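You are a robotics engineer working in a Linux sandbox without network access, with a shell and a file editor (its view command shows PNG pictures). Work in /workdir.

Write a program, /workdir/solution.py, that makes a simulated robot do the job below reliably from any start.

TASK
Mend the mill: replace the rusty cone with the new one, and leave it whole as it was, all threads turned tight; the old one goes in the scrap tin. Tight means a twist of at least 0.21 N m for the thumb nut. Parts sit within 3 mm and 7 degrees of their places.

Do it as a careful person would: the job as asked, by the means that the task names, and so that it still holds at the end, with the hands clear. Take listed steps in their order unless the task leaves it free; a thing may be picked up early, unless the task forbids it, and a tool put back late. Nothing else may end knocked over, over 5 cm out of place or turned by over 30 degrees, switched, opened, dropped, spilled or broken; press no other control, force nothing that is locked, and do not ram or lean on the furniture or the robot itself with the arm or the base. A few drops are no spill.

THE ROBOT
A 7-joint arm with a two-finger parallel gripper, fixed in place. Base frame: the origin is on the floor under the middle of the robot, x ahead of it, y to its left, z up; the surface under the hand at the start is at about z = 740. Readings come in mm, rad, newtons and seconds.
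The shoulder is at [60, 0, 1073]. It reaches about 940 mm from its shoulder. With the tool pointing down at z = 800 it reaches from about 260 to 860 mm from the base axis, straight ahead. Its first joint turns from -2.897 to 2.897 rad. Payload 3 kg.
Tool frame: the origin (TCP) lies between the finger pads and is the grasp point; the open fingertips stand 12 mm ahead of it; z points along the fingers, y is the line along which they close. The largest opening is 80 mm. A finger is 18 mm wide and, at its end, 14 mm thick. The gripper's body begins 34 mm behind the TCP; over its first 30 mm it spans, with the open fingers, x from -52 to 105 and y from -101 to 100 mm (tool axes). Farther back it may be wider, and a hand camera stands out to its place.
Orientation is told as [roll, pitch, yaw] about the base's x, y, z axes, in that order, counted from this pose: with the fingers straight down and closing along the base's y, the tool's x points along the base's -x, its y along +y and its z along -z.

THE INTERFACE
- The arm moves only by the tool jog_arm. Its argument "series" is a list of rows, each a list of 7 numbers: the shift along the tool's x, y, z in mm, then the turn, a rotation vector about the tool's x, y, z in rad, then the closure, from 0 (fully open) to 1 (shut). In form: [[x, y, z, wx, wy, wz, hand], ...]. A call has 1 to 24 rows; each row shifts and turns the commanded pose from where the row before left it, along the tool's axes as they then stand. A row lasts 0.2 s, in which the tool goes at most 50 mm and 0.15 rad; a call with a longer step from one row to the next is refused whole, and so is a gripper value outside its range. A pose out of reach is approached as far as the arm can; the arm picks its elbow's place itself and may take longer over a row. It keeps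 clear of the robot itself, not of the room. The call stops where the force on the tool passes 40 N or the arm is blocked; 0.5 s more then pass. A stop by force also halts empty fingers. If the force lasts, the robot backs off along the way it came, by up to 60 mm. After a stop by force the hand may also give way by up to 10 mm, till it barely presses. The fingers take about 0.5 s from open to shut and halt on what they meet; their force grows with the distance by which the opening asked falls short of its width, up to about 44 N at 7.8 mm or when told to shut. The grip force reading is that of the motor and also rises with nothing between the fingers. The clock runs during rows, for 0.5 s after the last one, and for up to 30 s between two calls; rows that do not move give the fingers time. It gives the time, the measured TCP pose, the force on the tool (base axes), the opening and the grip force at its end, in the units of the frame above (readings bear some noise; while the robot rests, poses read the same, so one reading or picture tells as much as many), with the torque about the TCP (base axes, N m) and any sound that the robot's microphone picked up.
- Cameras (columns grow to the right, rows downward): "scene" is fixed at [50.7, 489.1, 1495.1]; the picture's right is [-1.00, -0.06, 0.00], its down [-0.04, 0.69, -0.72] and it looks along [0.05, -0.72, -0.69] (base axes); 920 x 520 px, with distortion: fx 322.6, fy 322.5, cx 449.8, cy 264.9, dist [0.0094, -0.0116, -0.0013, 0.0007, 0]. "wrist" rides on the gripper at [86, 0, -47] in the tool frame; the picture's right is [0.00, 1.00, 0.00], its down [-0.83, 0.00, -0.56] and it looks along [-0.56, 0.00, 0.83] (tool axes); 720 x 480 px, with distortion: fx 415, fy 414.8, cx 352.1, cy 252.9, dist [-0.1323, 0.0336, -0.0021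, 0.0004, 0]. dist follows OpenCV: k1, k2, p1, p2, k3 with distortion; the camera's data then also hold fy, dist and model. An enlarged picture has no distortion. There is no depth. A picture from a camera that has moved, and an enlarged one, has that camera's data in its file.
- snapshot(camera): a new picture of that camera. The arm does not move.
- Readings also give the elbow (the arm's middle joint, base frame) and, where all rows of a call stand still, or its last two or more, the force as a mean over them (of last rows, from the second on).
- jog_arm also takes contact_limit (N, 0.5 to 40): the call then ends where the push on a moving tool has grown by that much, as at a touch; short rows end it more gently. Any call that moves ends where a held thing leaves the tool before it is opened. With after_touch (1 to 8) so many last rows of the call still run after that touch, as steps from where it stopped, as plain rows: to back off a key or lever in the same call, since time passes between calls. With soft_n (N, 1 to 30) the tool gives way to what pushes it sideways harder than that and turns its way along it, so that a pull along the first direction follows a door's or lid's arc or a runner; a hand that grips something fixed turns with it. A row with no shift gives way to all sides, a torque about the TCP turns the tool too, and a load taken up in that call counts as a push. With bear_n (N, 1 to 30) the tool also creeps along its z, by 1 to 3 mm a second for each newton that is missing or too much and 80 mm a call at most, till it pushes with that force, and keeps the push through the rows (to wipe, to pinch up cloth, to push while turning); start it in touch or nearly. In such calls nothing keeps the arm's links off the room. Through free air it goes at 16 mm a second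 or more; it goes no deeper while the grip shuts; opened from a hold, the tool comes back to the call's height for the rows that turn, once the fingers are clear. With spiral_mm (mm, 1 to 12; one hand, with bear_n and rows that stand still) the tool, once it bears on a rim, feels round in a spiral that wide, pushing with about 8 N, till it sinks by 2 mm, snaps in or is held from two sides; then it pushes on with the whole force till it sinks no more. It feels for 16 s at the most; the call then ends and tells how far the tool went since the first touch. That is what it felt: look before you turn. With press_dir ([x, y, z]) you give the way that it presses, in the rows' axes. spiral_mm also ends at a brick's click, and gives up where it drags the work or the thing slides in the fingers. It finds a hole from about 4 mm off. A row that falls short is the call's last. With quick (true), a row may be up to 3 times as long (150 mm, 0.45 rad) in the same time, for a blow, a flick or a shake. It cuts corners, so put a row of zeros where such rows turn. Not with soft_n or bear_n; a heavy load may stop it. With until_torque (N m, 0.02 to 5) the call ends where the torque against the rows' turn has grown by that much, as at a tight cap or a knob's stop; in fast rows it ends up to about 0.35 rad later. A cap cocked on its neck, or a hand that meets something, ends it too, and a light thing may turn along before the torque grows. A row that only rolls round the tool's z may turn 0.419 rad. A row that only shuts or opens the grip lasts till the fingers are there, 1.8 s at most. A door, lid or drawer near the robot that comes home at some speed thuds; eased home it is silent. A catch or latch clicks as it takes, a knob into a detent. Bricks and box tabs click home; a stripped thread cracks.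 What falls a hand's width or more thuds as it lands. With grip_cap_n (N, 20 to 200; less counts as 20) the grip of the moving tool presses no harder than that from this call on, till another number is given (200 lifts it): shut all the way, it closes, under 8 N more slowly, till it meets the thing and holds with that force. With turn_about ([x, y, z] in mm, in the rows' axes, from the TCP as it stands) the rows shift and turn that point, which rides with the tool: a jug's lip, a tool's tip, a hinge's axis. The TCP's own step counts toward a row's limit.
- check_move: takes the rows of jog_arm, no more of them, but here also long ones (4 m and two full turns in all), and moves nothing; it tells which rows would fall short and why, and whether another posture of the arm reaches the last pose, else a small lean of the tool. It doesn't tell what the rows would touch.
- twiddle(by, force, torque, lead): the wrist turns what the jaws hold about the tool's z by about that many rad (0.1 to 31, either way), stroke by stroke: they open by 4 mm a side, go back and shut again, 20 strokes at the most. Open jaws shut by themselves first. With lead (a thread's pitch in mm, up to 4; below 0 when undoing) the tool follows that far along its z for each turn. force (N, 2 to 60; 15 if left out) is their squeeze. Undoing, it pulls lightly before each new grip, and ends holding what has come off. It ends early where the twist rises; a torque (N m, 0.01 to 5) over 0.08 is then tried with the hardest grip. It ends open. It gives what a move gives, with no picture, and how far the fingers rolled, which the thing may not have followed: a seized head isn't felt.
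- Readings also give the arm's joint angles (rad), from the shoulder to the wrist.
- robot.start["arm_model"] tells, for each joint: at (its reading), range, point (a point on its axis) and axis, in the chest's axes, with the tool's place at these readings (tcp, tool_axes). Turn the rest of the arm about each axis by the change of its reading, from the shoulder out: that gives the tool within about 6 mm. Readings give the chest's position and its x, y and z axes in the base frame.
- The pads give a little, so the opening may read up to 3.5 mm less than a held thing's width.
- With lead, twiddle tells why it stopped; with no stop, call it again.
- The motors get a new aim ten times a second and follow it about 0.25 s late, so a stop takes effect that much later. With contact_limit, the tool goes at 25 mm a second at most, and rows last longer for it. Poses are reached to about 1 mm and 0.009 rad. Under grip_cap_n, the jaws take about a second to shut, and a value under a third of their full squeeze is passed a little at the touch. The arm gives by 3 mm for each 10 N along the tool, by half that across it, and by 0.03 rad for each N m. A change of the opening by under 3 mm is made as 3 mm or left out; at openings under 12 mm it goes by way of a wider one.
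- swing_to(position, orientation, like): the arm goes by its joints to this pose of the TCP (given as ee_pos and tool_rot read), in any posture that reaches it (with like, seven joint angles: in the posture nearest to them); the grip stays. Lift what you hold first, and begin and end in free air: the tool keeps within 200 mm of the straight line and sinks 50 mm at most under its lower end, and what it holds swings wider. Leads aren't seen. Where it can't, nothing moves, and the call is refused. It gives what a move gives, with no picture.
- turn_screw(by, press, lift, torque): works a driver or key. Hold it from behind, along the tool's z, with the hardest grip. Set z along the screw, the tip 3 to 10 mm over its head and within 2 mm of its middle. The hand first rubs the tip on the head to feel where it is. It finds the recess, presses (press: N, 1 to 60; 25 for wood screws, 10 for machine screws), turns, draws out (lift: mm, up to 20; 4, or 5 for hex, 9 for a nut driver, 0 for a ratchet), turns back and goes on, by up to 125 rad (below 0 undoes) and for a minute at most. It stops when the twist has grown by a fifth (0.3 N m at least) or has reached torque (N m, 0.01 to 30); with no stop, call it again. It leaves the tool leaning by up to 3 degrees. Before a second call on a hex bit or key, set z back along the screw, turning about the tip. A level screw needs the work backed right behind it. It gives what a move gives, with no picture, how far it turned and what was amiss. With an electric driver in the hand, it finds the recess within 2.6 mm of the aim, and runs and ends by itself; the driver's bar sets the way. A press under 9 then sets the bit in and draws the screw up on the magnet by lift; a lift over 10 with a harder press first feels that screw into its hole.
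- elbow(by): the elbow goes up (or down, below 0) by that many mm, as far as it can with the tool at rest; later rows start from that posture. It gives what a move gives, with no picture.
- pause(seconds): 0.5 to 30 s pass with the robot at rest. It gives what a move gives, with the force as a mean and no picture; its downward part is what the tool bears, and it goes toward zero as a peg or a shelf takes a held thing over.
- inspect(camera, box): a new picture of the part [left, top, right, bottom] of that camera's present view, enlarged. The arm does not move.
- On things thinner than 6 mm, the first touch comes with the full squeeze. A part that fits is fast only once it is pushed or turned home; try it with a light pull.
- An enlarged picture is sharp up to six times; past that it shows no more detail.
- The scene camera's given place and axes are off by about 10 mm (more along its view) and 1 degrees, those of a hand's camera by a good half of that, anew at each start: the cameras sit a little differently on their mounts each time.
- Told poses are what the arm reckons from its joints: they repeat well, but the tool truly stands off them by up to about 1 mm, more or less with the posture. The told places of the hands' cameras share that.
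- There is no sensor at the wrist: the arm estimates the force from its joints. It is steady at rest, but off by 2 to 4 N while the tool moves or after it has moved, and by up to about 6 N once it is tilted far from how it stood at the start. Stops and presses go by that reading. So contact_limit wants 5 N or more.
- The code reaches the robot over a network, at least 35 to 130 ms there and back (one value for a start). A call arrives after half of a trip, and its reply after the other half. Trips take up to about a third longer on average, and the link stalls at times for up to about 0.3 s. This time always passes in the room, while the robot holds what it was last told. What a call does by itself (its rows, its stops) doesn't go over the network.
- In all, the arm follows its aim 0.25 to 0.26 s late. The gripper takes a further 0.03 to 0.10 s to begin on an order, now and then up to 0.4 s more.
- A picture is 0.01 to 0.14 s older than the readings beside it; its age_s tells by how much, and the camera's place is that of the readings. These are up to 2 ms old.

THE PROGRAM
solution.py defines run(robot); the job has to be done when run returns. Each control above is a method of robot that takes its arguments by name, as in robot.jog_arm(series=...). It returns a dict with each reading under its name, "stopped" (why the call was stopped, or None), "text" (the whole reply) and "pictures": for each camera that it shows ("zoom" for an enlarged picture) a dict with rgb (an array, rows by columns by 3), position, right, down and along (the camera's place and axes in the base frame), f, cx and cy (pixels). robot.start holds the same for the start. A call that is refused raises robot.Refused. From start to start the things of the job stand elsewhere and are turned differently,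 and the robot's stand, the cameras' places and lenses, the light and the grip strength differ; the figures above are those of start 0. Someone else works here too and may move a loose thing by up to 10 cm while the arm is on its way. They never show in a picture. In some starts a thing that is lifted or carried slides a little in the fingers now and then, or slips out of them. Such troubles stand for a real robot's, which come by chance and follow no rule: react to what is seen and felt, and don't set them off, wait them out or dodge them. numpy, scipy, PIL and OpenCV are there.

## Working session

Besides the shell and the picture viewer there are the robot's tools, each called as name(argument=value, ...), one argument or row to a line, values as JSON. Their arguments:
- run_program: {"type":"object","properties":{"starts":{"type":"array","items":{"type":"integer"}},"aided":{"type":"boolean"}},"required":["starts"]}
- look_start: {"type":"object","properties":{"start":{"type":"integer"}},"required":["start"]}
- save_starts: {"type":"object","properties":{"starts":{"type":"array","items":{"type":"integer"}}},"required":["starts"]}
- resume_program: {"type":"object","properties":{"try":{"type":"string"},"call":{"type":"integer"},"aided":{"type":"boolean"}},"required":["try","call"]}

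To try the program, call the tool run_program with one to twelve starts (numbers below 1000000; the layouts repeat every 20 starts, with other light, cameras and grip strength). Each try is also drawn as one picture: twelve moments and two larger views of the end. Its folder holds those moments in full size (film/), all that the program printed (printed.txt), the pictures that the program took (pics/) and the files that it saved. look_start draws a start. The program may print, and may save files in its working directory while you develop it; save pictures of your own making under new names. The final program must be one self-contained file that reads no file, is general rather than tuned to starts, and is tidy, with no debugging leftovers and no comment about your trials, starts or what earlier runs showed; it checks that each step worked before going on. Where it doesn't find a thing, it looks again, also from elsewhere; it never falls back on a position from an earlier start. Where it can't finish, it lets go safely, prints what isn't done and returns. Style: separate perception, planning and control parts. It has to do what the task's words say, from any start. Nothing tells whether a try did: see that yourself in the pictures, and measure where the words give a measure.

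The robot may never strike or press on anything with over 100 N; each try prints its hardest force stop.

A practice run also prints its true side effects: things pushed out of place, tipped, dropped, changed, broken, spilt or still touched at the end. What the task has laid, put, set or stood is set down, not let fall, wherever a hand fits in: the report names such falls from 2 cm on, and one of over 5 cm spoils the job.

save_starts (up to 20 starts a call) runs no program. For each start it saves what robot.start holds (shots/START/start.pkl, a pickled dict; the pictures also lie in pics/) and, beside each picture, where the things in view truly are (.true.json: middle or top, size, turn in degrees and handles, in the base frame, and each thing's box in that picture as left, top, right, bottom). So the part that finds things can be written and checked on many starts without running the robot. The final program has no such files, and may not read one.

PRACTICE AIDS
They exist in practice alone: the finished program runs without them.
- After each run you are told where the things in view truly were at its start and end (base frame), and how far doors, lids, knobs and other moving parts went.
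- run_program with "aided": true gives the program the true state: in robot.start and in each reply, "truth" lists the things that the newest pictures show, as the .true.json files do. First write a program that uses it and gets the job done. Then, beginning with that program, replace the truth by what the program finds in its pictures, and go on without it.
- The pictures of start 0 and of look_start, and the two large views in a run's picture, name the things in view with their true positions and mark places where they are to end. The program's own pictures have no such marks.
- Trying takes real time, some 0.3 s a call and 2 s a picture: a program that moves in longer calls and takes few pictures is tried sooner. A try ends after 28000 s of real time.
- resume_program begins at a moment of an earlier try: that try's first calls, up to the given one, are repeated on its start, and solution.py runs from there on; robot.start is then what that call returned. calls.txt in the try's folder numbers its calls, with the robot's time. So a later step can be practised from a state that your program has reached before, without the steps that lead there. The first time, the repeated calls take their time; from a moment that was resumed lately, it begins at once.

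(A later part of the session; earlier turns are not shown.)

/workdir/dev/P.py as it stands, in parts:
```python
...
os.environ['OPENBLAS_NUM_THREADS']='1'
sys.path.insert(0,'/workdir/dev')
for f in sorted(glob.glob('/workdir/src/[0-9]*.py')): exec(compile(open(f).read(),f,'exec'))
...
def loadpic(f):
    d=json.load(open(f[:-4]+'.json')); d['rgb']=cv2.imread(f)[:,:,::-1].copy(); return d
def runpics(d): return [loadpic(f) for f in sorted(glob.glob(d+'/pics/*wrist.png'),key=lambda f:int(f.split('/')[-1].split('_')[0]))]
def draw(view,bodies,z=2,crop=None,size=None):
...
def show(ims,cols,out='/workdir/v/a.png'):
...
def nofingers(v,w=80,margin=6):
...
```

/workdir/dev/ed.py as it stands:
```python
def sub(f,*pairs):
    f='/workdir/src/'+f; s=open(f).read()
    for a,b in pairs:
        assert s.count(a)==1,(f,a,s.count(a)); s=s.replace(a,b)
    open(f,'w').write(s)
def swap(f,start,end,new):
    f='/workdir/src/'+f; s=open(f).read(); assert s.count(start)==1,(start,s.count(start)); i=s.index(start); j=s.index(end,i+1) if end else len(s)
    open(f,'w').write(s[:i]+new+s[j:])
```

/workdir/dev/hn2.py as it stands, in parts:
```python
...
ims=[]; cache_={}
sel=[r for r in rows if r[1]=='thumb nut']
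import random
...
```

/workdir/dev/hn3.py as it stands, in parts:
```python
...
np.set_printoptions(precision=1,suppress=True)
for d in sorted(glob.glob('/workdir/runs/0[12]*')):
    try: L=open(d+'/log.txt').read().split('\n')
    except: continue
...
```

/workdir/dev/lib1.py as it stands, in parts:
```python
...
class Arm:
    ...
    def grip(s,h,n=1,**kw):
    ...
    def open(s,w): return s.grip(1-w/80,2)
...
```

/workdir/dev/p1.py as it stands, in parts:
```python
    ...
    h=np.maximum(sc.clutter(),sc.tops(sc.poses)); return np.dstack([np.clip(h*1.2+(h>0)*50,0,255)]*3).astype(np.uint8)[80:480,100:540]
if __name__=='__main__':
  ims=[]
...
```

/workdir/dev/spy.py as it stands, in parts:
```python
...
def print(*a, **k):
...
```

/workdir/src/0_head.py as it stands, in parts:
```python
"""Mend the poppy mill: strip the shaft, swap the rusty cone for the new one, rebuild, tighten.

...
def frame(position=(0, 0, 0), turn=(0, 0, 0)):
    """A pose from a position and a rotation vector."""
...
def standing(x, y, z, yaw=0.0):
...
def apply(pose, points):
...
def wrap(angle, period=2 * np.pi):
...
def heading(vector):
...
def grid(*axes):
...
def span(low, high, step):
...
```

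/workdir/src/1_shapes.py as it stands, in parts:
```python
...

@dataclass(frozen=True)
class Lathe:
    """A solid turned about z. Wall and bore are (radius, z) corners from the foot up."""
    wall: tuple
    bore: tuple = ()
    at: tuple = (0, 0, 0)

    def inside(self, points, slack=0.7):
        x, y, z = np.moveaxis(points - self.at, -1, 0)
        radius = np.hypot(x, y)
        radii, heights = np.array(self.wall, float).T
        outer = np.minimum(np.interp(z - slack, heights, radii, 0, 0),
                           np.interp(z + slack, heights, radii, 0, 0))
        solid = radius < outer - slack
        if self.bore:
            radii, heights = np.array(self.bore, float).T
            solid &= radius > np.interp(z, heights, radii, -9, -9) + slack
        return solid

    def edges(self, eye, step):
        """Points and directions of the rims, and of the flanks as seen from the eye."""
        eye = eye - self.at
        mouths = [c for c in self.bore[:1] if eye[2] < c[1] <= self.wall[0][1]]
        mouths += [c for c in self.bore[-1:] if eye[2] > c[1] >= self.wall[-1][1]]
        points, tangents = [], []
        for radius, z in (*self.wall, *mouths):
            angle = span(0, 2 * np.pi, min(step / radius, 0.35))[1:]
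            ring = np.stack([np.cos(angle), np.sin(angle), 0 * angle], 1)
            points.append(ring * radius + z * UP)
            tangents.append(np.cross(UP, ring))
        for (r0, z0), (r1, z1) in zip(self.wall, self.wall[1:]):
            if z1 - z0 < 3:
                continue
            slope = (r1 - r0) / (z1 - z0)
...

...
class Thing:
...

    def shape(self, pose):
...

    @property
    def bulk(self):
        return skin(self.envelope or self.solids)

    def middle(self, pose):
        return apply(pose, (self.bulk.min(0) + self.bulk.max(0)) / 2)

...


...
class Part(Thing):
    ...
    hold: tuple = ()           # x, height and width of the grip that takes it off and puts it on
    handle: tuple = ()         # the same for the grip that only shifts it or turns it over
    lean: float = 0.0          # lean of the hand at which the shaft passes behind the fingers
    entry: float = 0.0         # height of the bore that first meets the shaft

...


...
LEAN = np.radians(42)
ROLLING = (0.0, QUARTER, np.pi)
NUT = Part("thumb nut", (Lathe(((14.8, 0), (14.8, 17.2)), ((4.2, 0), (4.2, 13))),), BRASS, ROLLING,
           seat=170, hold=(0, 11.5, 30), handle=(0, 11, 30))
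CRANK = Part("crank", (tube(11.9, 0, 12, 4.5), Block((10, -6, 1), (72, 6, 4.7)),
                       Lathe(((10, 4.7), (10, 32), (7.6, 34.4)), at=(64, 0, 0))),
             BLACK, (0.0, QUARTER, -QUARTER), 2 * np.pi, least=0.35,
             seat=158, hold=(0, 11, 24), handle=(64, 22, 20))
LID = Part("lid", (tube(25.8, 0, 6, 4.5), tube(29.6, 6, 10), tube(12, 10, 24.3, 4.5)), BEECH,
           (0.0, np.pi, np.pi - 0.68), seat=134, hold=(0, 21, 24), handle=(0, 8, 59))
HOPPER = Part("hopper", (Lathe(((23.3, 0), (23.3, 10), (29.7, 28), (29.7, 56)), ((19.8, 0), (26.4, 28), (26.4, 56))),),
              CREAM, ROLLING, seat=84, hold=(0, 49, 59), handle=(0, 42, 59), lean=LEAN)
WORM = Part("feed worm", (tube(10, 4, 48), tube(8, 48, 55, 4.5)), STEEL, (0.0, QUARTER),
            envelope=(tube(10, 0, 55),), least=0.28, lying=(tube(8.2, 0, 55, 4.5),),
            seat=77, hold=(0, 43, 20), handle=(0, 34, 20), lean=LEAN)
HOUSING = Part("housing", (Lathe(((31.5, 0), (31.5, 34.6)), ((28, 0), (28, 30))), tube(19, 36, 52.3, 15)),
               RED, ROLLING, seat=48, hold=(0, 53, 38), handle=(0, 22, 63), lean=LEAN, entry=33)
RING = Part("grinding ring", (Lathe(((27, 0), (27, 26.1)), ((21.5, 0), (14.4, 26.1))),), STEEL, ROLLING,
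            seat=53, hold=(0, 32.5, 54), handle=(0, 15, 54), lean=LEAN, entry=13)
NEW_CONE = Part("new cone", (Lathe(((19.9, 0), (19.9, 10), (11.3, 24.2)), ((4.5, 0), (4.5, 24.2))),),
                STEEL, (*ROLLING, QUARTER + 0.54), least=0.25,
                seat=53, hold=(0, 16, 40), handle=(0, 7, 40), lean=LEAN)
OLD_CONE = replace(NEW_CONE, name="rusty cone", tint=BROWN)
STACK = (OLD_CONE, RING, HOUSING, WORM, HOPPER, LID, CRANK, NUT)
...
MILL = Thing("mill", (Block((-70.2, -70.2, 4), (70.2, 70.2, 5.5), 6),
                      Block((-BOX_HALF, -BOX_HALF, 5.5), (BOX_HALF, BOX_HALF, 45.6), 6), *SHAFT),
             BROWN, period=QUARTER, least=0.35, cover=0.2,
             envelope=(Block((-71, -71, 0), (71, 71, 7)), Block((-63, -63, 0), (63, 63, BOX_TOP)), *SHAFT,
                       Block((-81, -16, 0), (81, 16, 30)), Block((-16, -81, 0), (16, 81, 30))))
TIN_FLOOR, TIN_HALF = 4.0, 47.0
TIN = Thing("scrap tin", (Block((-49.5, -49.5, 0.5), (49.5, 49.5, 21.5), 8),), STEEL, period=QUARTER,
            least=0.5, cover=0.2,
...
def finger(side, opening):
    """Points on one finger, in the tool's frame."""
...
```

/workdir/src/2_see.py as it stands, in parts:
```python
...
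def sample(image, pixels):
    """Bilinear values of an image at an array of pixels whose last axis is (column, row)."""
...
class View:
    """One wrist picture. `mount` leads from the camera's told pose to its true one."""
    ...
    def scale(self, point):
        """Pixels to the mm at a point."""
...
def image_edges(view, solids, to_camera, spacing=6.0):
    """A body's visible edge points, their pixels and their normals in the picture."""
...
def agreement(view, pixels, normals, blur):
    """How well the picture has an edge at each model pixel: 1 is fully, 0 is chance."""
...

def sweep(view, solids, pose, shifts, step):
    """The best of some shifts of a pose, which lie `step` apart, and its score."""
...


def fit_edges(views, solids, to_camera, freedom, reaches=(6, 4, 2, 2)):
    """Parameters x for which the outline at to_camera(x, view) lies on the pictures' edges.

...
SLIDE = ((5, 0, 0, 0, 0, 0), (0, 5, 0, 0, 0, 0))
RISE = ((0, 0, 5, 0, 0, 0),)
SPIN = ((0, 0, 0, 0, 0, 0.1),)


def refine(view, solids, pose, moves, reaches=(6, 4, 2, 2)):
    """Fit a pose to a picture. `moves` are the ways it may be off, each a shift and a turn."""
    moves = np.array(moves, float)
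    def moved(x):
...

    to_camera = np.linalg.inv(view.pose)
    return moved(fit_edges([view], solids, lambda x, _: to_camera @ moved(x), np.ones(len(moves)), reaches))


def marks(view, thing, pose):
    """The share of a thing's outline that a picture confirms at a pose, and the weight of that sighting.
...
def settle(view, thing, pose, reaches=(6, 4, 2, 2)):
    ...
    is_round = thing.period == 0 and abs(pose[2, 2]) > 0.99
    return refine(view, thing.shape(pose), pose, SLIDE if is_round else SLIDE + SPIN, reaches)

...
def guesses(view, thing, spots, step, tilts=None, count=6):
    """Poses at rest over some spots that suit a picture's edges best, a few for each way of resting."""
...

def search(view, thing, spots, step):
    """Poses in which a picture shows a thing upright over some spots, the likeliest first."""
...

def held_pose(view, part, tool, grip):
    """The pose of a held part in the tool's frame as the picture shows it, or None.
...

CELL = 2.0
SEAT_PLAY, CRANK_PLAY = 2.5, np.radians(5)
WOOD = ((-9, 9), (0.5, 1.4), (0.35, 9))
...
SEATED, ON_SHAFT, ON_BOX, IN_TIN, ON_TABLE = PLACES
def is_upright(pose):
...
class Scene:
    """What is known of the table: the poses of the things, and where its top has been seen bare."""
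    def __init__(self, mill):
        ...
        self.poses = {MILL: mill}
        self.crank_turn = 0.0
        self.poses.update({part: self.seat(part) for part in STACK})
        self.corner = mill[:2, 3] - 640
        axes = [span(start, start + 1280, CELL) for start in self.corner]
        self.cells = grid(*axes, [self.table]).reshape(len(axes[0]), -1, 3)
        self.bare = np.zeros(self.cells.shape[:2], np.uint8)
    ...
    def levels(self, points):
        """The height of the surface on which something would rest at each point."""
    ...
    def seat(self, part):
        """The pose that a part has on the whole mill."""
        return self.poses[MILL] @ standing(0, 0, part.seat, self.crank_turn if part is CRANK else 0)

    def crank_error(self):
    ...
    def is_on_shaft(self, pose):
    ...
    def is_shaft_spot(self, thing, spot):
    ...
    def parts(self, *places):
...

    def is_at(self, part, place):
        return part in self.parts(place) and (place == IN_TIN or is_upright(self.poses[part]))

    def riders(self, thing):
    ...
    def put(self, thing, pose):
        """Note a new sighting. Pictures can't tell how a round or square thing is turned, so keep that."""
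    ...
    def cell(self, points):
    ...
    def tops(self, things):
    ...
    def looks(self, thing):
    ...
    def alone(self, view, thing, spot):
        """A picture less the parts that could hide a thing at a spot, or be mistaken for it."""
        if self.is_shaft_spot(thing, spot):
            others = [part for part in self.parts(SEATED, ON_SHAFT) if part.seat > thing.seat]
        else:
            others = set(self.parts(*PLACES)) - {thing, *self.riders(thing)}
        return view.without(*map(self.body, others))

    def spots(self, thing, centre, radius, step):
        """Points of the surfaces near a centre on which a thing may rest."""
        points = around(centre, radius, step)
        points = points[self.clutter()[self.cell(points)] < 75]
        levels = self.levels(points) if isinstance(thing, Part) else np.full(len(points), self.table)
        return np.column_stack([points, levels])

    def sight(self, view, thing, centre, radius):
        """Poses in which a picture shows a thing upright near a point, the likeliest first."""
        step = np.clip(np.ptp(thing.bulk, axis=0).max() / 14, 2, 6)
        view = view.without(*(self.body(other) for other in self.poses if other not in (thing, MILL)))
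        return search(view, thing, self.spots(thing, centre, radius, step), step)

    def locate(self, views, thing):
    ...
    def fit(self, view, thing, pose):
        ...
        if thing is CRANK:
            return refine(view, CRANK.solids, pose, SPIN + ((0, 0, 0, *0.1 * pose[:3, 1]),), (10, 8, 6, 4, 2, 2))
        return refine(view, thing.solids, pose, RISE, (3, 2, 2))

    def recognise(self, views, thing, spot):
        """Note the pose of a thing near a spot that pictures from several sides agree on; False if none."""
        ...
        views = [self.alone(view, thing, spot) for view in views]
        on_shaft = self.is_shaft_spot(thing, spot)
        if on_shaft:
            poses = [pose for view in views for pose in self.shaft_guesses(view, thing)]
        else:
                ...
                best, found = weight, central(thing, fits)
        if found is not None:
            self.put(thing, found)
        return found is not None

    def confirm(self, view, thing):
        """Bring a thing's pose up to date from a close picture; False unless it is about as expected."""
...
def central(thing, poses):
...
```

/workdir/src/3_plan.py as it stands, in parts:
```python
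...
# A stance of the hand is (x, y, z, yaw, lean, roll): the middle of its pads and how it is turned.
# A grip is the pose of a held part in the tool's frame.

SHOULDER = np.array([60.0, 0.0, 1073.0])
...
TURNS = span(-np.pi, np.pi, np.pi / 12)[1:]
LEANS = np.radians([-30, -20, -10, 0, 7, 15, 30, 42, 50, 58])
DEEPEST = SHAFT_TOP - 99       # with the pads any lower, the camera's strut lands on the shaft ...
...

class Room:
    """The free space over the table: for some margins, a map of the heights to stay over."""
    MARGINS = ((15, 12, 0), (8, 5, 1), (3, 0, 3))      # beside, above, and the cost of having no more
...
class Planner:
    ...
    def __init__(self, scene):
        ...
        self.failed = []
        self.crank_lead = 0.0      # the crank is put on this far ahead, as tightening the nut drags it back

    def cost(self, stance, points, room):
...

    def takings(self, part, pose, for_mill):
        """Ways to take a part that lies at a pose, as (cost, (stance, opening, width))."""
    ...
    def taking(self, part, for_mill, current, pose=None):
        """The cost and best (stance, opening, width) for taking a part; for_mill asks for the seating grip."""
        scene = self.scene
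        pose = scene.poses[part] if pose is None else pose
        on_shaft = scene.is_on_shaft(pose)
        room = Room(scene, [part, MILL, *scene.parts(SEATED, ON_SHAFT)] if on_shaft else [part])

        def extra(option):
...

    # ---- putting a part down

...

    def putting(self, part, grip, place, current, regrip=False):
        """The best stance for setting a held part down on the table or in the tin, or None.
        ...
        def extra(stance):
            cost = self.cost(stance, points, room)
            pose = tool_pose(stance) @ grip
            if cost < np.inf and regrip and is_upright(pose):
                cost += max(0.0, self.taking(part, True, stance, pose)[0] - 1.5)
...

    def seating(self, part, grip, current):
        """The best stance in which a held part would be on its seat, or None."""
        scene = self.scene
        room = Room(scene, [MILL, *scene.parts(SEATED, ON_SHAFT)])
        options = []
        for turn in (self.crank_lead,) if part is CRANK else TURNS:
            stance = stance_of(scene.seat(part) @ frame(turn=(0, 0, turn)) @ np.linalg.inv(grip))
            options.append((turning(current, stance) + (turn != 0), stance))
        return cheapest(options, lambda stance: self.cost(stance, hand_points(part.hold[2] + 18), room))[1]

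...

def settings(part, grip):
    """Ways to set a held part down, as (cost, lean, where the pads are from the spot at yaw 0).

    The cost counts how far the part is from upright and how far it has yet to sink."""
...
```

View /workdir/v/a.png

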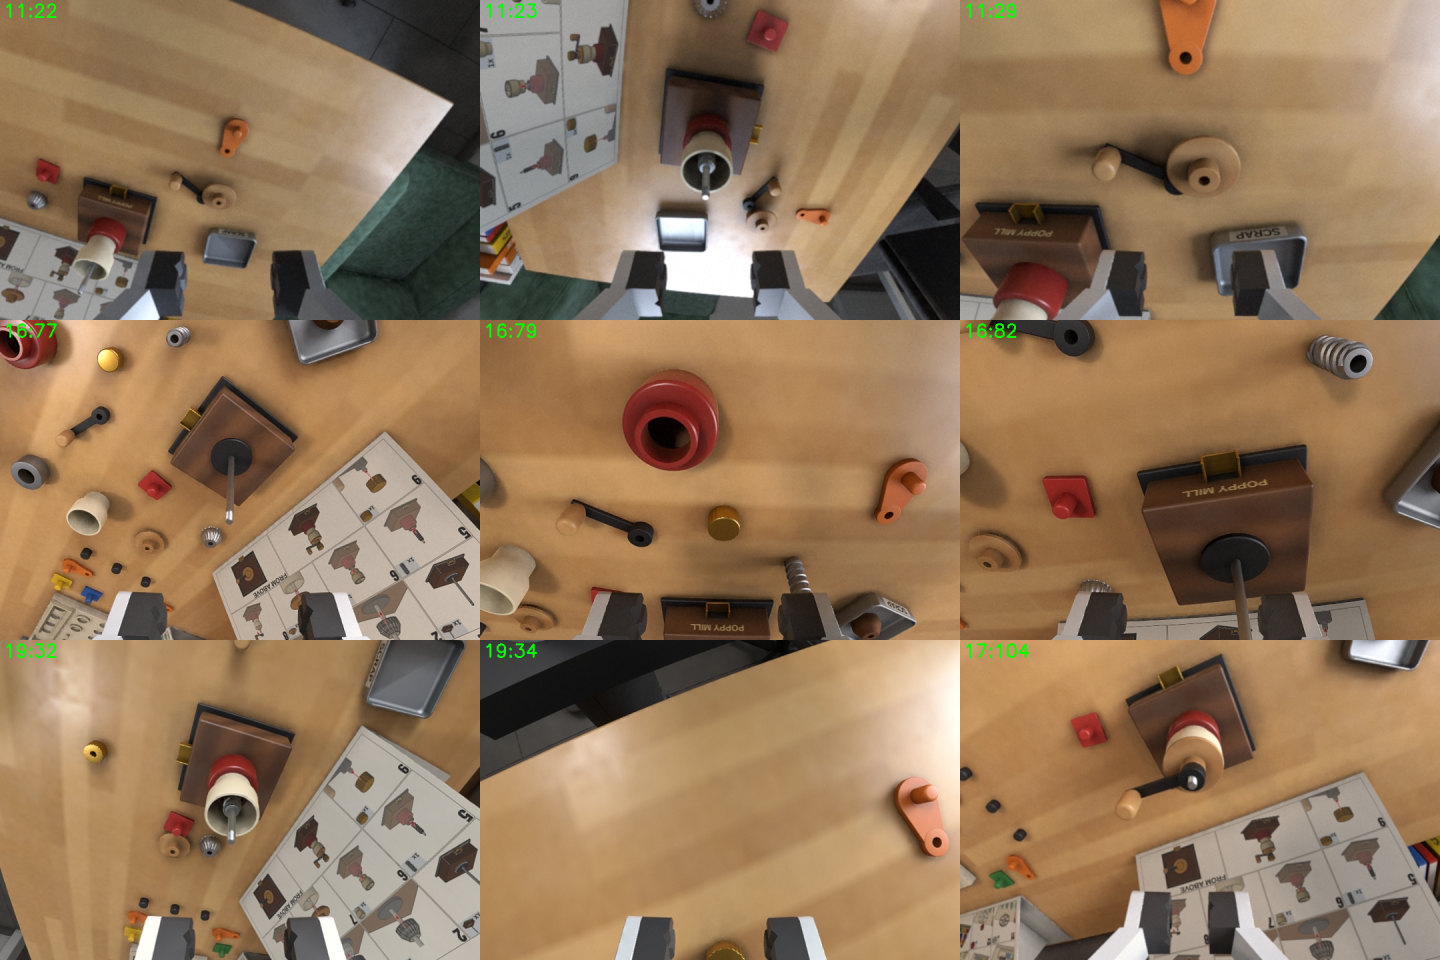

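```bash
cd /workdir; cp -r src /tmp/src_028; cat > /tmp/e1.py <<'E'
import sys; sys.path.insert(0,'/workdir/dev')
from ed import *
sub('1_shapes.py',
('''        for radius, z in (*self.wall, *mouths):
            angle = span(0, 2 * np.pi, min(step / radius, 0.35))[1:]
''','''        for radius, z in (*self.wall, *mouths):
            angle = span(0, 2 * np.pi, min(step / radius, 0.1 if (radius, z) in mouths else 0.35))[1:]
'''),
('''        """Points and directions of the rims, and of the flanks as seen from the eye."""
''','''        """Points and directions of the rims, and of the flanks as seen from the eye.

        The bore's mouth gets many points however small it is, as it tells which end is up."""
'''),
('''    handle: tuple = ()         # the same for the grip that only shifts it or turns it over
''','''    handles: tuple = ()        # the same for grips that only shift it or turn it over, the best first
'''),
('''
    @property
    def girth(self):
        return max(self.hold[2], self.handle[2])
''',''),
('handle=(0, 11, 30))','handles=((0, 11, 30), (0, 7, 30)))'),
('handle=(64, 22, 20))','handles=((64, 22, 20), (0, 11, 24), (64, 31, 20)))'),
('(0.0, np.pi, np.pi - 0.68), seat=134, hold=(0, 21, 24), handle=(0, 8, 59))','(*ROLLING, np.pi - 0.68), seat=134, hold=(0, 21, 24), handles=((0, 8, 59), (0, 21, 24)))'),
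('handle=(0, 42, 59), lean=LEAN)','lean=LEAN,\n              handles=((0, 42, 59), (0, 32, 59), (0, 3, 47), (0, 54, 59)))'),
('handle=(0, 34, 20), lean=LEAN)','lean=LEAN, handles=((0, 34, 20), (0, 21, 20), (0, 45, 20), (0, 10, 20)))'),
('handle=(0, 22, 63), lean=LEAN, entry=33)','lean=LEAN, entry=33,\n               handles=((0, 22, 63), (0, 47, 38), (0, 8, 63)))'),
('handle=(0, 15, 54), lean=LEAN, entry=13)','lean=LEAN, entry=13, handles=((0, 13, 54), (0, 26, 54), (0, 0, 54)))'),
('handle=(0, 7, 40), lean=LEAN)','lean=LEAN, handles=((0, 7, 40), (0, 14, 40)))'),
)
swap('2_see.py','def held_pose','CELL = 2.0','')
sub('2_see.py',
('SEAT_PLAY, CRANK_PLAY = 2.5, np.radians(5)','SEAT_PLAY, CRANK_PLAY = 2.5, np.radians(5.5)'),
('''        self.crank_turn = 0.0
        self.poses.update({part: self.seat(part) for part in STACK})
''','''        self.crank_turn = 0.0
        self.crank_lead = 0.08     # the crank is put on this far ahead, as tightening the nut drags it back
        for part in reversed(STACK):
            self.poses[part] = self.seat(part)
'''),
('''        """The pose that a part has on the whole mill."""
        return self.poses[MILL] @ standing(0, 0, part.seat, self.crank_turn if part is CRANK else 0)
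''','''        """The pose that a part is to have on the mill."""
        nut_on = NUT in self.poses and self.is_on_shaft(self.poses[NUT])
        turn = self.crank_turn + (0 if nut_on else self.crank_lead)
        return self.poses[MILL] @ standing(0, 0, part.seat, turn if part is CRANK else 0)
'''),
('''    def is_at(self, part, place):
        return part in self.parts(place) and (place == IN_TIN or is_upright(self.poses[part]))
''','''    def stands(self, part):
        """Whether a part stands flat on its foot, not propped up and not on another."""
        pose = self.poses[part]
        return pose[2, 2] > 0.999 and abs(pose[2, 3] - self.levels(self.middle(part)[None])[0]) < SEAT_PLAY

    def is_at(self, part, place):
        return part in self.parts(place) and (place != ON_TABLE or self.stands(part))
'''),
)
swap('3_plan.py','    def takings(','    # ---- putting a part down','''    def pinches(self, part, pose, for_mill):
        """Where the pads can close on a part that lies at a pose, as (cost, point, yaw, width)."""
        axis, upright = heading(pose[:, 2]), abs(pose[2, 2]) > 0.97
        for rank, (x, z, width) in enumerate([part.hold] if for_mill else part.handles):
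            if not upright:
                yaws = [(0, axis), (0, axis + np.pi)]
            elif part is CRANK and x == 0:
                yaws = [(turn / 2 + abs(skew), heading(pose[:, 0]) + turn + skew)
                        for turn in (0, np.pi) for skew in (-0.2, -0.1, 0, 0.1, 0.2)]
            else:
                yaws = [(0, heading(pose[:, 0]) + turn) for turn in TURNS]
            yield from ((rank / 2 + cost, apply(pose, (x, 0, z)), yaw, width) for cost, yaw in yaws)
        if abs(pose[2, 2]) < 0.2 and part.period == 0:
            across, _, length = np.ptp(part.bulk, axis=0)
            for turn in (-QUARTER, QUARTER):
                yield 3, part.middle(pose) + (across / 2 - 10) * UP, axis + turn, length

    def taking(self, part, for_mill, current, pose=None):
        """The cost and best (stance, opening, load) for taking a part; for_mill asks for the seating grip."""
        scene = self.scene
        pose = scene.poses[part] if pose is None else pose
        on_shaft = scene.is_on_shaft(pose)
        seating_grip = for_mill or on_shaft
        room = Room(scene, [part, MILL, *scene.parts(SEATED, ON_SHAFT)] if on_shaft else [part])
        level = scene.levels(part.middle(pose)[None])[0]
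        own_top = None if seating_grip else scene.table + scene.tops([part])
        options = []
        for cost, pads, yaw, width in self.pinches(part, pose, seating_grip):
            roll = DODGE if on_shaft and pads[2] < scene.table + DEEPEST else 0.0
            for lean in (part.lean,) if seating_grip else LEANS:
                rise = max(0.0, level + 1.5 - lowest(tool_pose((*pads, 0, lean, 0)), finger(1, 0)))
                stance = stance_at(pads + rise * UP, yaw, lean, roll)
                load = Load(part, np.linalg.inv(tool_pose(stance)) @ pose, width, for_mill)
                options += [(cost + rise / 5 + (18 - spare) / 9 + turning(current, stance),
                             (stance, min(width + spare, 79), load)) for spare in (18, 9)]

        def extra(option):
            stance, opening, load = option
            cost = self.cost(stance, hand_points(opening), room)
            if cost == np.inf or on_shaft:
                return cost
            if for_mill:
                seating = stance_of(scene.seat(part) @ np.linalg.inv(load.grip))
                return cost + min(strain(seating), np.inf if part is CRANK else 1.5)
            hand = apply(tool_pose(stance), hand_points(opening))
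            if np.any(hand[:, 2] < own_top[scene.cell(hand)]):
                return np.inf
            return cost + min((setting[0] for setting in load.settings()), default=np.inf)

        return cheapest(options, extra)

''')
sub('3_plan.py',
('# A grip is the pose of a held part in the tool\'s frame.\n',''),
('LEANS = np.radians([-30, -20, -10, 0, 7, 15, 30, 42, 50, 58])','LEANS = np.radians([-30, -20, -10, -4, 0, 4, 8, 15, 30, 42, 50, 58])'),
('''        self.crank_lead = 0.0      # the crank is put on this far ahead, as tightening the nut drags it back
''',''),
('''class Room:
''','''@dataclass
class Load:
    """A part in the fingers."""
    part: Part
    grip: np.ndarray           # its pose in the tool's frame
    width: float
    for_mill: bool             # whether it is held so that it can be seated

    @property
    def body(self):
        return apply(self.grip, self.part.bulk)

    def depth(self, tool):
        """The heights of the part's and of the hand's lowest point, the latter less a little clearance."""
        return lowest(tool, self.body), lowest(tool, hand_points(self.width)) - 1

    def settings(self):
        """Ways to set the part down, as (cost, lean, where the pads are from the spot at yaw 0).

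        The cost counts how far the part is from upright and how far it has yet to sink."""
        righting = wrap(np.arctan2(self.grip[0, 2], -self.grip[2, 2]))
        for lean in (*LEANS, np.clip(righting, LEANS[0], LEANS[-1])):
            tool = tool_pose((0, 0, 0, 0, lean, 0))
            pose = tool @ self.grip
            foot, hand = self.depth(tool)
            gap = max(0.0, foot - hand)
            if gap < 14:
                tilt = np.arccos(np.clip(pose[2, 2], -1, 1))
                yield 3 * tilt + gap / 12, lean, np.array([*-self.part.middle(pose)[:2], gap - foot])


class Room:
'''),
('def putting(self, part, grip, place, current, regrip=False):','def putting(self, load, place, current, regrip=False):'),
('''        scene = self.scene
        room = Room(scene)
        points = np.vstack([hand_points(min(part.girth + 10, 79)), apply(grip, part.bulk)])
        ways = sorted(settings(part, grip), key=lambda setting: setting[0])
''','''        scene, part = self.scene, load.part
        room = Room(scene)
        points = np.vstack([hand_points(min(load.width + 14, 79)), load.body])
        ways = sorted(load.settings(), key=lambda setting: setting[0])
'''),
('pose = tool_pose(stance) @ grip\n            if cost','pose = tool_pose(stance) @ load.grip\n            if cost'),
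('''    def seating(self, part, grip, current):
        """The best stance in which a held part would be on its seat, or None."""
        scene = self.scene
''','''    def seating(self, load, current):
        """The best stance in which a held part would be on its seat, or None."""
        scene, part = self.scene, load.part
'''),
('for turn in (self.crank_lead,) if part is CRANK else TURNS:','for turn in (0,) if part is CRANK else TURNS:'),
('@ frame(turn=(0, 0, turn)) @ np.linalg.inv(grip))','@ frame(turn=(0, 0, turn)) @ np.linalg.inv(load.grip))'),
('hand_points(part.hold[2] + 18), room))[1]','hand_points(load.width + 18), room))[1]'),
)
swap('3_plan.py','\n\ndef settings(part, grip):',None,'')
E
python3 /tmp/e1.py; tail -5 src/3_plan.py
```

```text
        return OLD_CONE, IN_TIN
    for index, part in enumerate(MENDED):
        if part not in scene.parts(SEATED):
            return (mounted[-1], ON_TABLE) if set(mounted) & set(MENDED[index + 1:]) else (part, SEATED)
    return None
```

```bash
cd /workdir; cat > /tmp/e2.py <<'E'
import sys; sys.path.insert(0,'/workdir/dev')
from ed import *
swap('2_see.py','def sweep(','def fit_edges','''def match(view, solids, pose, shifts, step):
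    """How well a picture's edges suit a pose at each of some shifts, which lie `step` apart."""
    blur = np.clip(round(1.2 * step * view.scale(pose[:3, 3])) / 2, 1, 6)
    points, _, normals = image_edges(view, solids, np.linalg.inv(view.pose) @ pose, 4 + blur)
    pixels = view.pixels(apply(pose, points) + shifts[:, None])
    visible = sample(view.clear, pixels).sum(1)
    return agreement(view, pixels, normals, blur).sum(1) / np.maximum(visible, 0.6 * len(points))


def sweep(view, solids, pose, shifts, step):
    """The best of some shifts of a pose, and its score."""
    scores = match(view, solids, pose, shifts, step)
    return frame(shifts[np.argmax(scores)]) @ pose, scores.max()


''')
sub('2_see.py',
('''SPIN = ((0, 0, 0, 0, 0, 0.1),)
''','''SPIN = ((0, 0, 0, 0, 0, 0.1),)
TIP = ((0, 0, 0, 0.2, 0, 0), (0, 0, 0, 0, 0.2, 0))
PROPPED = (0.35, 0.75, 1.15, 2.0, 2.7)
'''),
('''def refine(view, solids, pose, moves, reaches=(6, 4, 2, 2)):
    """Fit a pose to a picture.''','''def refine(views, solids, pose, moves, reaches=(6, 4, 2, 2)):
    """Fit a pose to pictures.'''),
('''    to_camera = np.linalg.inv(view.pose)
    return moved(fit_edges([view], solids, lambda x, _: to_camera @ moved(x), np.ones(len(moves)), reaches))
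''','''    return moved(fit_edges(views, solids, lambda x, view: np.linalg.inv(view.pose) @ moved(x),
                           np.ones(len(moves)), reaches))
'''),
('return refine(view, thing.shape(pose), pose, SLIDE if','return refine([view], thing.shape(pose), pose, SLIDE if'),
('refine(view, CRANK.solids','refine([view], CRANK.solids'),
('refine(view, thing.solids, pose, RISE','refine([view], thing.solids, pose, RISE'),
('''def search(view, thing, spots, step):''','''def loose_guesses(views, part, spots, step):
    """Poses that suit several pictures, for a part that is propped up or lies on something."""
    for view in views:
        for pose in guesses(view, part, spots, step, part.tilts + PROPPED, 1):
            sight = view.pose[:3, 3] - part.middle(pose)
            lifts = span(-8, 56, 2)[:, None] * sight / sight[2]
            scores = sum(match(each, part.shape(pose), pose, lifts, 3) for each in views)
            yield refine(views, part.shape(pose), frame(lifts[np.argmax(scores)]) @ pose,
                         SLIDE + RISE + SPIN + TIP, (12, 10, 8, 6, 4, 3, 2))


def search(view, thing, spots, step):'''),
)
swap('2_see.py','''        on_shaft = self.is_shaft_spot(thing, spot)
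        if on_shaft:
            poses''','        if found is not None:\n            self.put','''        if self.is_shaft_spot(thing, spot):
            options = [(0.6 if pose[2, 3] > self.seat(thing)[2, 3] + SEAT_PLAY else 1, pose)
                       for view in views for pose in self.shaft_guesses(view, thing)]
        else:
            step = np.clip(size / 22, 2, 6)
            spots = self.spots(thing, spot, 20 + size / 3, step)
            options = [(1, pose) for view in views for pose in guesses(view, looks, spots, step, count=2)]
            if isinstance(thing, Part):
                options += [(0.7, pose) for pose in loose_guesses(views, thing, spots, step)]
        best, found = 0.0, None
        for odds, pose in options:
            fits = [self.fit(view, thing, pose) for view in views]
            shares, weights = np.array([marks(view, looks, fit) for view, fit in zip(views, fits)]).T
            middles = np.array([thing.middle(fit) for fit in fits])
            strays = np.linalg.norm(middles - np.median(middles, 0), axis=1)
            weight = odds * np.sum(weights * np.exp(-(strays / 3) ** 2))
            if np.median(shares) > 0.9 * thing.least and weight > best:
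                best, found = weight, central(thing, fits)
''')
E
python3 /tmp/e2.py; cat > dev/rt.py <<'E'
# rt.py pattern... : redo recorded recognitions
from P import *
from multiprocessing import Pool
MID = {'thumb nut': (0, 0, 9), 'crank': (31, 0, 17), 'hopper': (0, 0, 28), 'lid': (0, 0, 12), 'feed worm': (0, 0, 27.5), 'housing': (0, 0, 26),'grinding ring': (0, 0, 13), 'new cone': (0, 0, 12), 'rusty cone': (0, 0, 12), 'scrap tin': (0, 0, 4),'mill':(0,0,0)}
NAMES={t.name:t for t in (*STACK,NEW_CONE,TIN,MILL)}
def load(f):
    poses,corner,bare,ct,mount,name,spot,pic,n,t=pickle.load(open(f,'rb'))
    sc=Scene(poses['mill']); sc.corner=corner; axes=[span(st,st+1280,CELL) for st in corner]; sc.cells=grid(*axes,[sc.table]).reshape(len(axes[0]),-1,3)
    sc.poses={NAMES[k]:p for k,p in poses.items()}; sc.bare=np.unpackbits(bare)[:sc.bare.size].reshape(sc.bare.shape); sc.crank_turn=ct
    fs=sorted(glob.glob(os.path.dirname(f)+'/pics/*wrist.png'),key=lambda f:int(f.split('/')[-1].split('_')[0]))
    views=[nofingers(View(loadpic(p),mount),WID(f,pic)) for p in fs[pic-n+1:pic+1]]
    return sc,views,NAMES[name],spot,t
import re
def WID(f,pic):
    w=80
    for l in open(os.path.dirname(f)+'/log.txt'):
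        m=re.search(r' w ([\d.]+) g ',l)
        if m: w=round(float(m.group(1)))
        m=re.search(r'recognise .* pics (\d+) (\d+)',l)
        if m and int(m.group(1))+int(m.group(2))-1==pic: return w
    return w
def one(f):
    sc,views,th,spot,t=load(f); t0=time.process_time(); r=sc.recognise(views,th,spot); dt=time.process_time()-t0
    tag='%s %s'%(f.split('/')[-2].replace('start','')+'/'+f.split('rec')[-1][:-4],th.name[-6:])
    near=t and np.hypot(*(np.array(t['centre'])-spot)[:2])<45
    if not r: return ('MISS ' if near else 'ok   ')+tag+' none %.0fs'%dt
    p=sc.poses[th]; tilt=np.degrees(np.arccos(np.clip(p[2,2],-1,1))); sup=np.array([100*marks(sc.alone(v,th,spot),sc.looks(th),sc.fit(v,th,p))[0] for v in views]).round().astype(int)
    e=apply(p,MID[th.name])-t['centre'] if t else np.full(3,999)
    dtl=abs(tilt-t['tilt']) if t else 0
    if th is WORM and t: dtl=min(dtl,abs(180-tilt-t['tilt']))
    good=np.linalg.norm(e)<3.5 and dtl<10
    return ('ok   ' if good else 'BAD  ' if near else 'old? ')+tag+' sup %s err %s tilt %s/%.0f z%.0f %.0fs'%(sup,e.round(1) if near else '',t and t['tilt'],tilt,lowest(p,th.bulk)-sc.table,dt)
if __name__=='__main__':
    fs=[]; seen=set()
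    for f in sorted((f for a in sys.argv[1:] for f in glob.glob('/workdir/runs/'+a+('' if a.endswith('pkl') else '*/rec*.pkl'))),key=lambda f:(os.path.dirname(f),int(f.split('rec')[-1][:-4]))):
        d=pickle.load(open(f,'rb'))
        key=(os.path.dirname(f),d[5],tuple(d[9]['centre']) if d[9] else None,tuple((d[6][:2]//30).tolist()))
        if d[8]<=3 and key not in seen: fs.append(f); seen.add(key)
    with Pool(2) as P_:
        for r in P_.imap(one,fs): print(r,flush=True)
E
cd dev; timeout 570 python3 rt.py 028_ | cut -c1-120
```

```text
ok   028_10/39 g ring sup [89 86 87] err [-0.7 -0.1 -0.3] tilt 0/0 z0 23s
ok   028_10/54 g ring sup [89 86 87] err [-0.7 -0.  -0.3] tilt 0/0 z0 24s
ok   028_11/19 crank sup [73 66 71] err [ 0.4  0.5 -0.7] tilt 0/0 z0 40s
ok   028_11/30 lid sup [63 62 56] err [-0.2  0.5 -1.7] tilt 0/2 z16 38s
ok   028_12/15 mb nut sup [81 77 81] err [-0.4  0.2  0.3] tilt 0/0 z0 8s
ok   028_12/47 w cone sup [52 56 57] err [-0.9  0.4  0.3] tilt 0/0 z0 24s
ok   028_13/19 crank sup [61 46 60] err [0.  0.5 0.3] tilt 90/90 z0 29s
ok   028_13/24 crank sup [75 76 78] err [-0.3  0.4 -0.5] tilt 0/0 z0 37s
ok   028_13/31 lid sup [83 72 71] err [-0.8  0.6 -0.5] tilt 0/0 z0 42s
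ok   028_13/37 hopper sup [74 73 74] err [ 0.3  0.8 -0.5] tilt 0/0 z0 28s
ok   028_13/99 crank sup [62 57 66] err [-0.6 -0.4 -0.8] tilt 0/1 z158 2s
ok   028_13/127 crank sup [61 58 67] err [-0.7 -0.1 -0.8] tilt 0/0 z158 2s
ok   028_13/141 crank sup [62 58 69] err [-0.5  0.2  0.2] tilt 0/1 z158 2s
ok   028_14/15 mb nut sup [81 78 77] err [-0.4 -1.2 -0.4] tilt 0/0 z0 8s
MISS 028_14/20 mb nut none 8s
old? 028_14/50 g ring sup [91 94 93] err  tilt None/0 z0 20s
old? 028_14/87 crank sup [79 71 79] err  tilt 8/0 z0 34s
old? 028_14/95 crank sup [79 71 78] err  tilt 8/0 z0 35s
ok   028_15/19 crank sup [54 57 62] err [ 0.5 -0.6  1.5] tilt 90/90 z0 27s
ok   028_15/54 w cone sup [42 57 60] err [ 0.3 -1.1  0.6] tilt 0/0 z0 23s
ok   028_15/91 mb nut sup [79 75 78] err [ 0.9 -1.3  0.6] tilt 0/0 z0 8s
ok   028_15/99 crank sup [59 60 65] err [-0.  -1.2  1.3] tilt 0/1 z158 2s
ok   028_15/113 crank sup [58 61 65] err [ 0.3 -0.8  0.9] tilt 0/0 z158 1s
ok   028_15/127 crank sup [62 62 66] err [-0.  -1.4  0.5] tilt 0/0 z158 1s
ok   028_15/139 mb nut none 0s
ok   028_15/143 mb nut none 4s
BAD  028_16/15 mb nut sup [69 74 85] err [  -0.9  -13.1 -164.6] tilt 1/180 z0 7s
ok   028_16/20 mb nut sup [66 74 75] err [-1.  -0.4 -0.6] tilt 180/180 z0 6s
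ok   028_16/26 mb nut sup [54 68 68] err [-0.2 -0.3 -0. ] tilt 90/90 z0 7s
BAD  028_16/36 crank sup [47 20 39] err [-17.   21.    2.7] tilt 90/76 z3 13s
BAD  028_16/39 crank sup [51 51 32] err [ 2.6 -1.  -4.9] tilt 90/95 z-2 18s
ok   028_16/44 crank sup [56 67 61] err [-0.9 -0.  -0.9] tilt 90/89 z-1 14s
ok   028_16/49 crank sup [73 73 77] err [-0.7 -0.8  0.2] tilt 0/0 z0 30s
ok   028_16/80 w cone none 3s
ok   028_16/83 w cone none 12s
ok   028_16/87 w cone sup [45 63 65] err [-0.8 -1.3  0.2] tilt 0/0 z0 17s
ok   028_16/96 g ring sup [90 94 95] err [-0.6  0.6  0.2] tilt 0/0 z0 23s
ok   028_16/101 g ring sup [91 94 94] err [-0.7 -0.3  0.2] tilt 0/0 z0 21s
ok   028_16/118 hopper sup [73 75 75] err [-1.7  0.3  0.2] tilt 0/0 z0 26s
BAD  028_16/123 hopper sup [85 75 82] err [-1.  -3.6 -0.8] tilt 179/180 z0 27s
BAD  028_16/126 hopper sup [84 76 83] err [-1.  -3.4 -0.8] tilt 179/180 z0 30s
ok   028_17/20 crank sup [67 64 71] err [ 0.   0.6 -0.4] tilt 0/0 z0 35s
ok   028_17/63 d worm sup [46 55 58] err [-0.4 -0.7 -0.4] tilt 90/90 z0 11s
ok   028_17/68 d worm sup [47 42 49] err [-0.   0.5 -0.4] tilt 90/90 z0 10s
ok   028_17/82 hopper sup [75 72 74] err [-0.1 -0.3 -0.4] tilt 0/0 z0 28s
ok   028_17/95 crank sup [54 53 59] err [ 0.1  0.5 -0.4] tilt 0/0 z0 31s
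ok   028_17/105 mb nut none 0s
ok   028_17/109 mb nut sup [64 50 70] err [ 0.4  0.2 -0.6] tilt 90/90 z0 10s
ok   028_18/23 lid sup [79 69 83] err [-0.5  1.5 -0.2] tilt 43/43 z-1 52s
ok   028_18/26 lid sup [80 70 84] err [-0.2  1.2 -0.5] tilt 43/43 z-1 52s
ok   028_18/32 lid sup [79 72 84] err [-0.5  1.4 -0.4] tilt 43/43 z-1 51s
ok   028_19/16 mb nut sup [87 78 85] err [ 0.   1.3 -0.2] tilt 0/0 z48 8s
ok   028_19/21 mb nut sup [28 39 33] err [ 3.4  0.3 -0.4] tilt 90/90 z0 9s
ok   028_19/35 lid none 12s
ok   028_19/38 lid sup [81 74 75] err [ 0.6  0.4 -0.2] tilt 0/0 z0 44s
old? 028_19/71 ousing sup [40 31 38] err  tilt 0/155 z-18 20s
```

```bash
cd /workdir/dev; cat > rv.py <<'E'
# rv.py RUN/recN ... : draw recognitions
from rt import *
ims=[]
for a in sys.argv[1:]:
    r,n=a.split('/'); f=glob.glob('/workdir/runs/%s/rec%s.pkl'%(r.replace('_','_start'),n))[0]
    sc,views,th,spot,t=load(f); ok=sc.recognise(views,th,spot)
    for v in views:
        p=sc.fit(sc.alone(v,th,spot),th,sc.poses[th]) if ok else None
        c=v.pixels(np.array(t['centre']) if t and np.hypot(*(np.array(t['centre'])-spot)[:2])<45 else spot); h=int(v.scale(spot)*np.ptp(th.bulk,axis=0).max()*0.85)*2
        im=draw(sc.alone(v,th,spot),[(th.shape(p),p)] if ok else [],2); ims.append(cv2.resize(cv2.getRectSubPix(im,(2*h,2*h),tuple(map(float,c*2))),(250,250),interpolation=cv2.INTER_AREA))
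show(ims,6)
E
python3 rv.py 028_14/20 028_19/21 028_16/26 028_17/109
```

```text
(no output)
```

View /workdir/v/a.png

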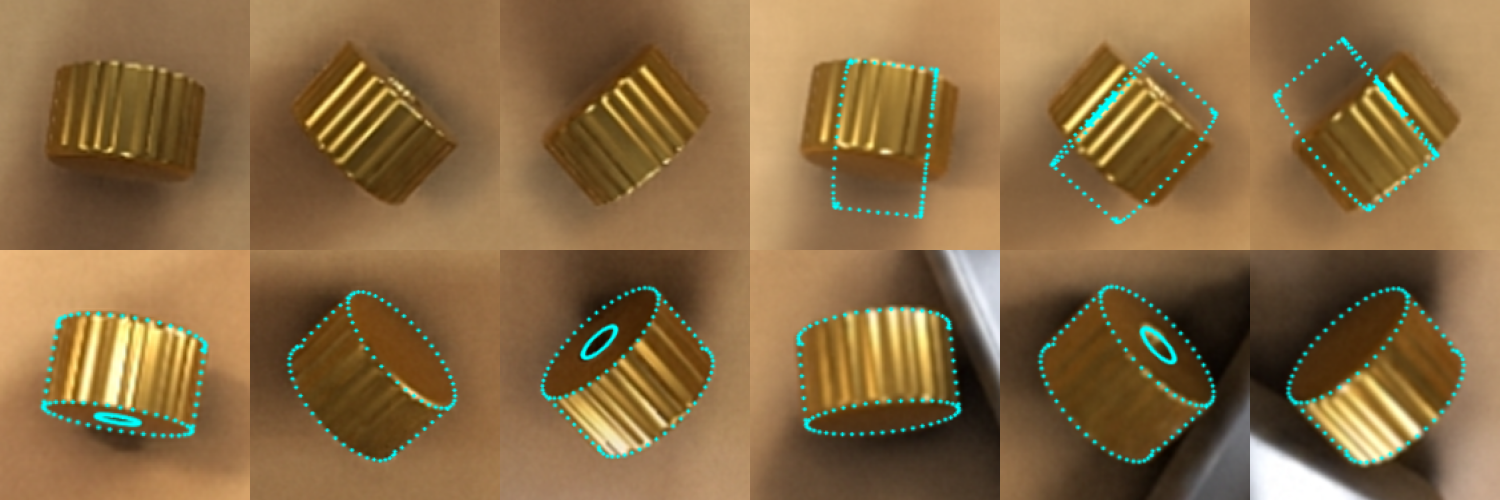

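```bash
cd /workdir; cat > /tmp/e3.py <<'E'
import sys; sys.path.insert(0,'/workdir/dev')
from ed import *
sub('1_shapes.py',
('''        mouths = [c for c in self.bore[:1] if eye[2] < c[1] <= self.wall[0][1]]
        mouths += [c for c in self.bore[-1:] if eye[2] > c[1] >= self.wall[-1][1]]
''','''        grazing = 0.25 * np.hypot(*eye[:2])
        mouths = [c for c in self.bore[:1] if eye[2] + grazing < c[1] <= self.wall[0][1]]
        mouths += [c for c in self.bore[-1:] if eye[2] - grazing > c[1] >= self.wall[-1][1]]
'''))
swap('2_see.py','    def recognise(','    def confirm(','''    def verdict(self, views, thing, pose, odds=1.0):
        """What several pictures make of a pose: its weight, the share of outline confirmed, and the pose fitted."""
        fits = [self.fit(view, thing, pose) for view in views]
        shares, weights = np.array([marks(view, self.looks(thing), fit) for view, fit in zip(views, fits)]).T
        middles = np.array([thing.middle(fit) for fit in fits])
        strays = np.linalg.norm(middles - np.median(middles, 0), axis=1)
        return odds * np.sum(weights * np.exp(-(strays / 3) ** 2)), np.median(shares), central(thing, fits)

    def recognise(self, views, thing, spot):
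        """Note the pose of a thing near a spot that pictures from several sides agree on; False if none."""
        views = [self.alone(view, thing, spot) for view in views]

        def best(verdicts, least):
            good = [(weight, share, pose) for weight, share, pose in verdicts if weight > 0 and share > least]
            return sorted(good, key=lambda verdict: verdict[0])[-1:]

        if self.is_shaft_spot(thing, spot):
            home = self.seat(thing)[2, 3] + SEAT_PLAY
            found = best((self.verdict(views, thing, pose, 1.0 if pose[2, 3] < home else 0.6)
                          for view in views for pose in self.shaft_guesses(view, thing)), 0.9 * thing.least)
        else:
            size = np.ptp(thing.bulk, axis=0).max()
            step = np.clip(size / 22, 2, 6)
            spots = self.spots(thing, spot, 20 + size / 3, step)
            found = best((self.verdict(views, thing, pose) for view in views
                          for pose in guesses(view, self.looks(thing), spots, step, count=2)), 0.9 * thing.least)
            if isinstance(thing, Part) and not best(found, 1.7 * thing.least):
                loose = (self.verdict(views, thing, pose, 0.7) for pose in loose_guesses(views, thing, spots, step)
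                         if apply(pose, thing.bulk)[:, 2].min() > self.table - 4)
                found = best(found + best(loose, 1.15 * thing.least), 0.0)
        for _, _, pose in found:
            self.put(thing, pose)
        return bool(found)

''')
E
python3 /tmp/e3.py; cd dev; timeout 570 python3 rt.py 028_14 028_16 028_19 028_11 028_18 | cut -c1-120 | grep -v "^ok.* [0-9]s$"
```

```text
(no output)
```

```bash
cd /workdir/dev; timeout 570 python3 rt.py 028_14 028_16 028_19 028_11 028_18 2>&1| cut -c1-120 | grep -E "^[^o]|old|nut|lid|crank"
```

```text
(no output)
```

```bash
cd /workdir/dev; timeout 570 python3 rt.py 028_start14 028_start16 028_start19 028_start11 028_start18 2>&1| cut -c1-120 | grep -E "^[^o]|old|nut|lid|crank"
```

```text
ok   028_11/19 crank sup [73 66 71] err [ 0.4  0.5 -0.7] tilt 0/0 z0 9s
ok   028_11/30 lid sup [63 62 56] err [-0.2  0.5 -1.7] tilt 0/2 z16 34s
ok   028_14/15 mb nut sup [81 78 77] err [-0.4 -1.2 -0.4] tilt 0/0 z0 1s
ok   028_14/20 mb nut sup [49 50 45] err [-0.1 -0.2 -0.6] tilt 90/90 z0 7s
old? 028_14/50 g ring sup [91 94 93] err  tilt None/0 z0 2s
old? 028_14/87 crank sup [79 71 79] err  tilt 8/0 z0 9s
old? 028_14/95 crank sup [79 71 78] err  tilt 8/0 z0 9s
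BAD  028_16/15 mb nut sup [69 74 85] err [  -0.9  -13.1 -164.6] tilt 1/180 z0 2s
ok   028_16/20 mb nut sup [66 74 75] err [-1.  -0.4 -0.6] tilt 180/180 z0 1s
ok   028_16/26 mb nut sup [57 68 68] err [-0.2 -0.3 -0. ] tilt 90/90 z0 2s
BAD  028_16/36 crank sup [48 48 38] err [ 1.2 -0.4 -4. ] tilt 90/94 z-2 13s
ok   028_16/39 crank sup [62 57 48] err [-0.2  0.2 -1.4] tilt 90/93 z-1 20s
ok   028_16/44 crank sup [56 67 64] err [-0.9 -0.  -0.9] tilt 90/89 z-1 16s
ok   028_16/49 crank sup [73 73 77] err [-0.7 -0.8  0.2] tilt 0/0 z0 7s
BAD  028_16/123 hopper sup [85 75 82] err [-1.  -3.6 -0.8] tilt 179/180 z0 5s
BAD  028_16/126 hopper sup [84 76 83] err [-1.  -3.4 -0.8] tilt 179/180 z0 5s
ok   028_18/23 lid sup [79 70 83] err [-0.5  1.5 -0.2] tilt 43/43 z-1 58s
ok   028_18/26 lid sup [80 70 84] err [-0.2  1.2 -0.5] tilt 43/43 z-1 57s
ok   028_18/32 lid sup [79 72 84] err [-0.5  1.4 -0.4] tilt 43/43 z-1 50s
ok   028_19/16 mb nut sup [87 78 85] err [ 0.   1.3 -0.2] tilt 0/0 z48 1s
ok   028_19/21 mb nut sup [55 53 50] err [ 0.4  1.  -0.4] tilt 90/90 z0 7s
ok   028_19/35 lid none 13s
ok   028_19/38 lid sup [81 74 75] err [ 0.6  0.4 -0.2] tilt 0/0 z0 11s
```

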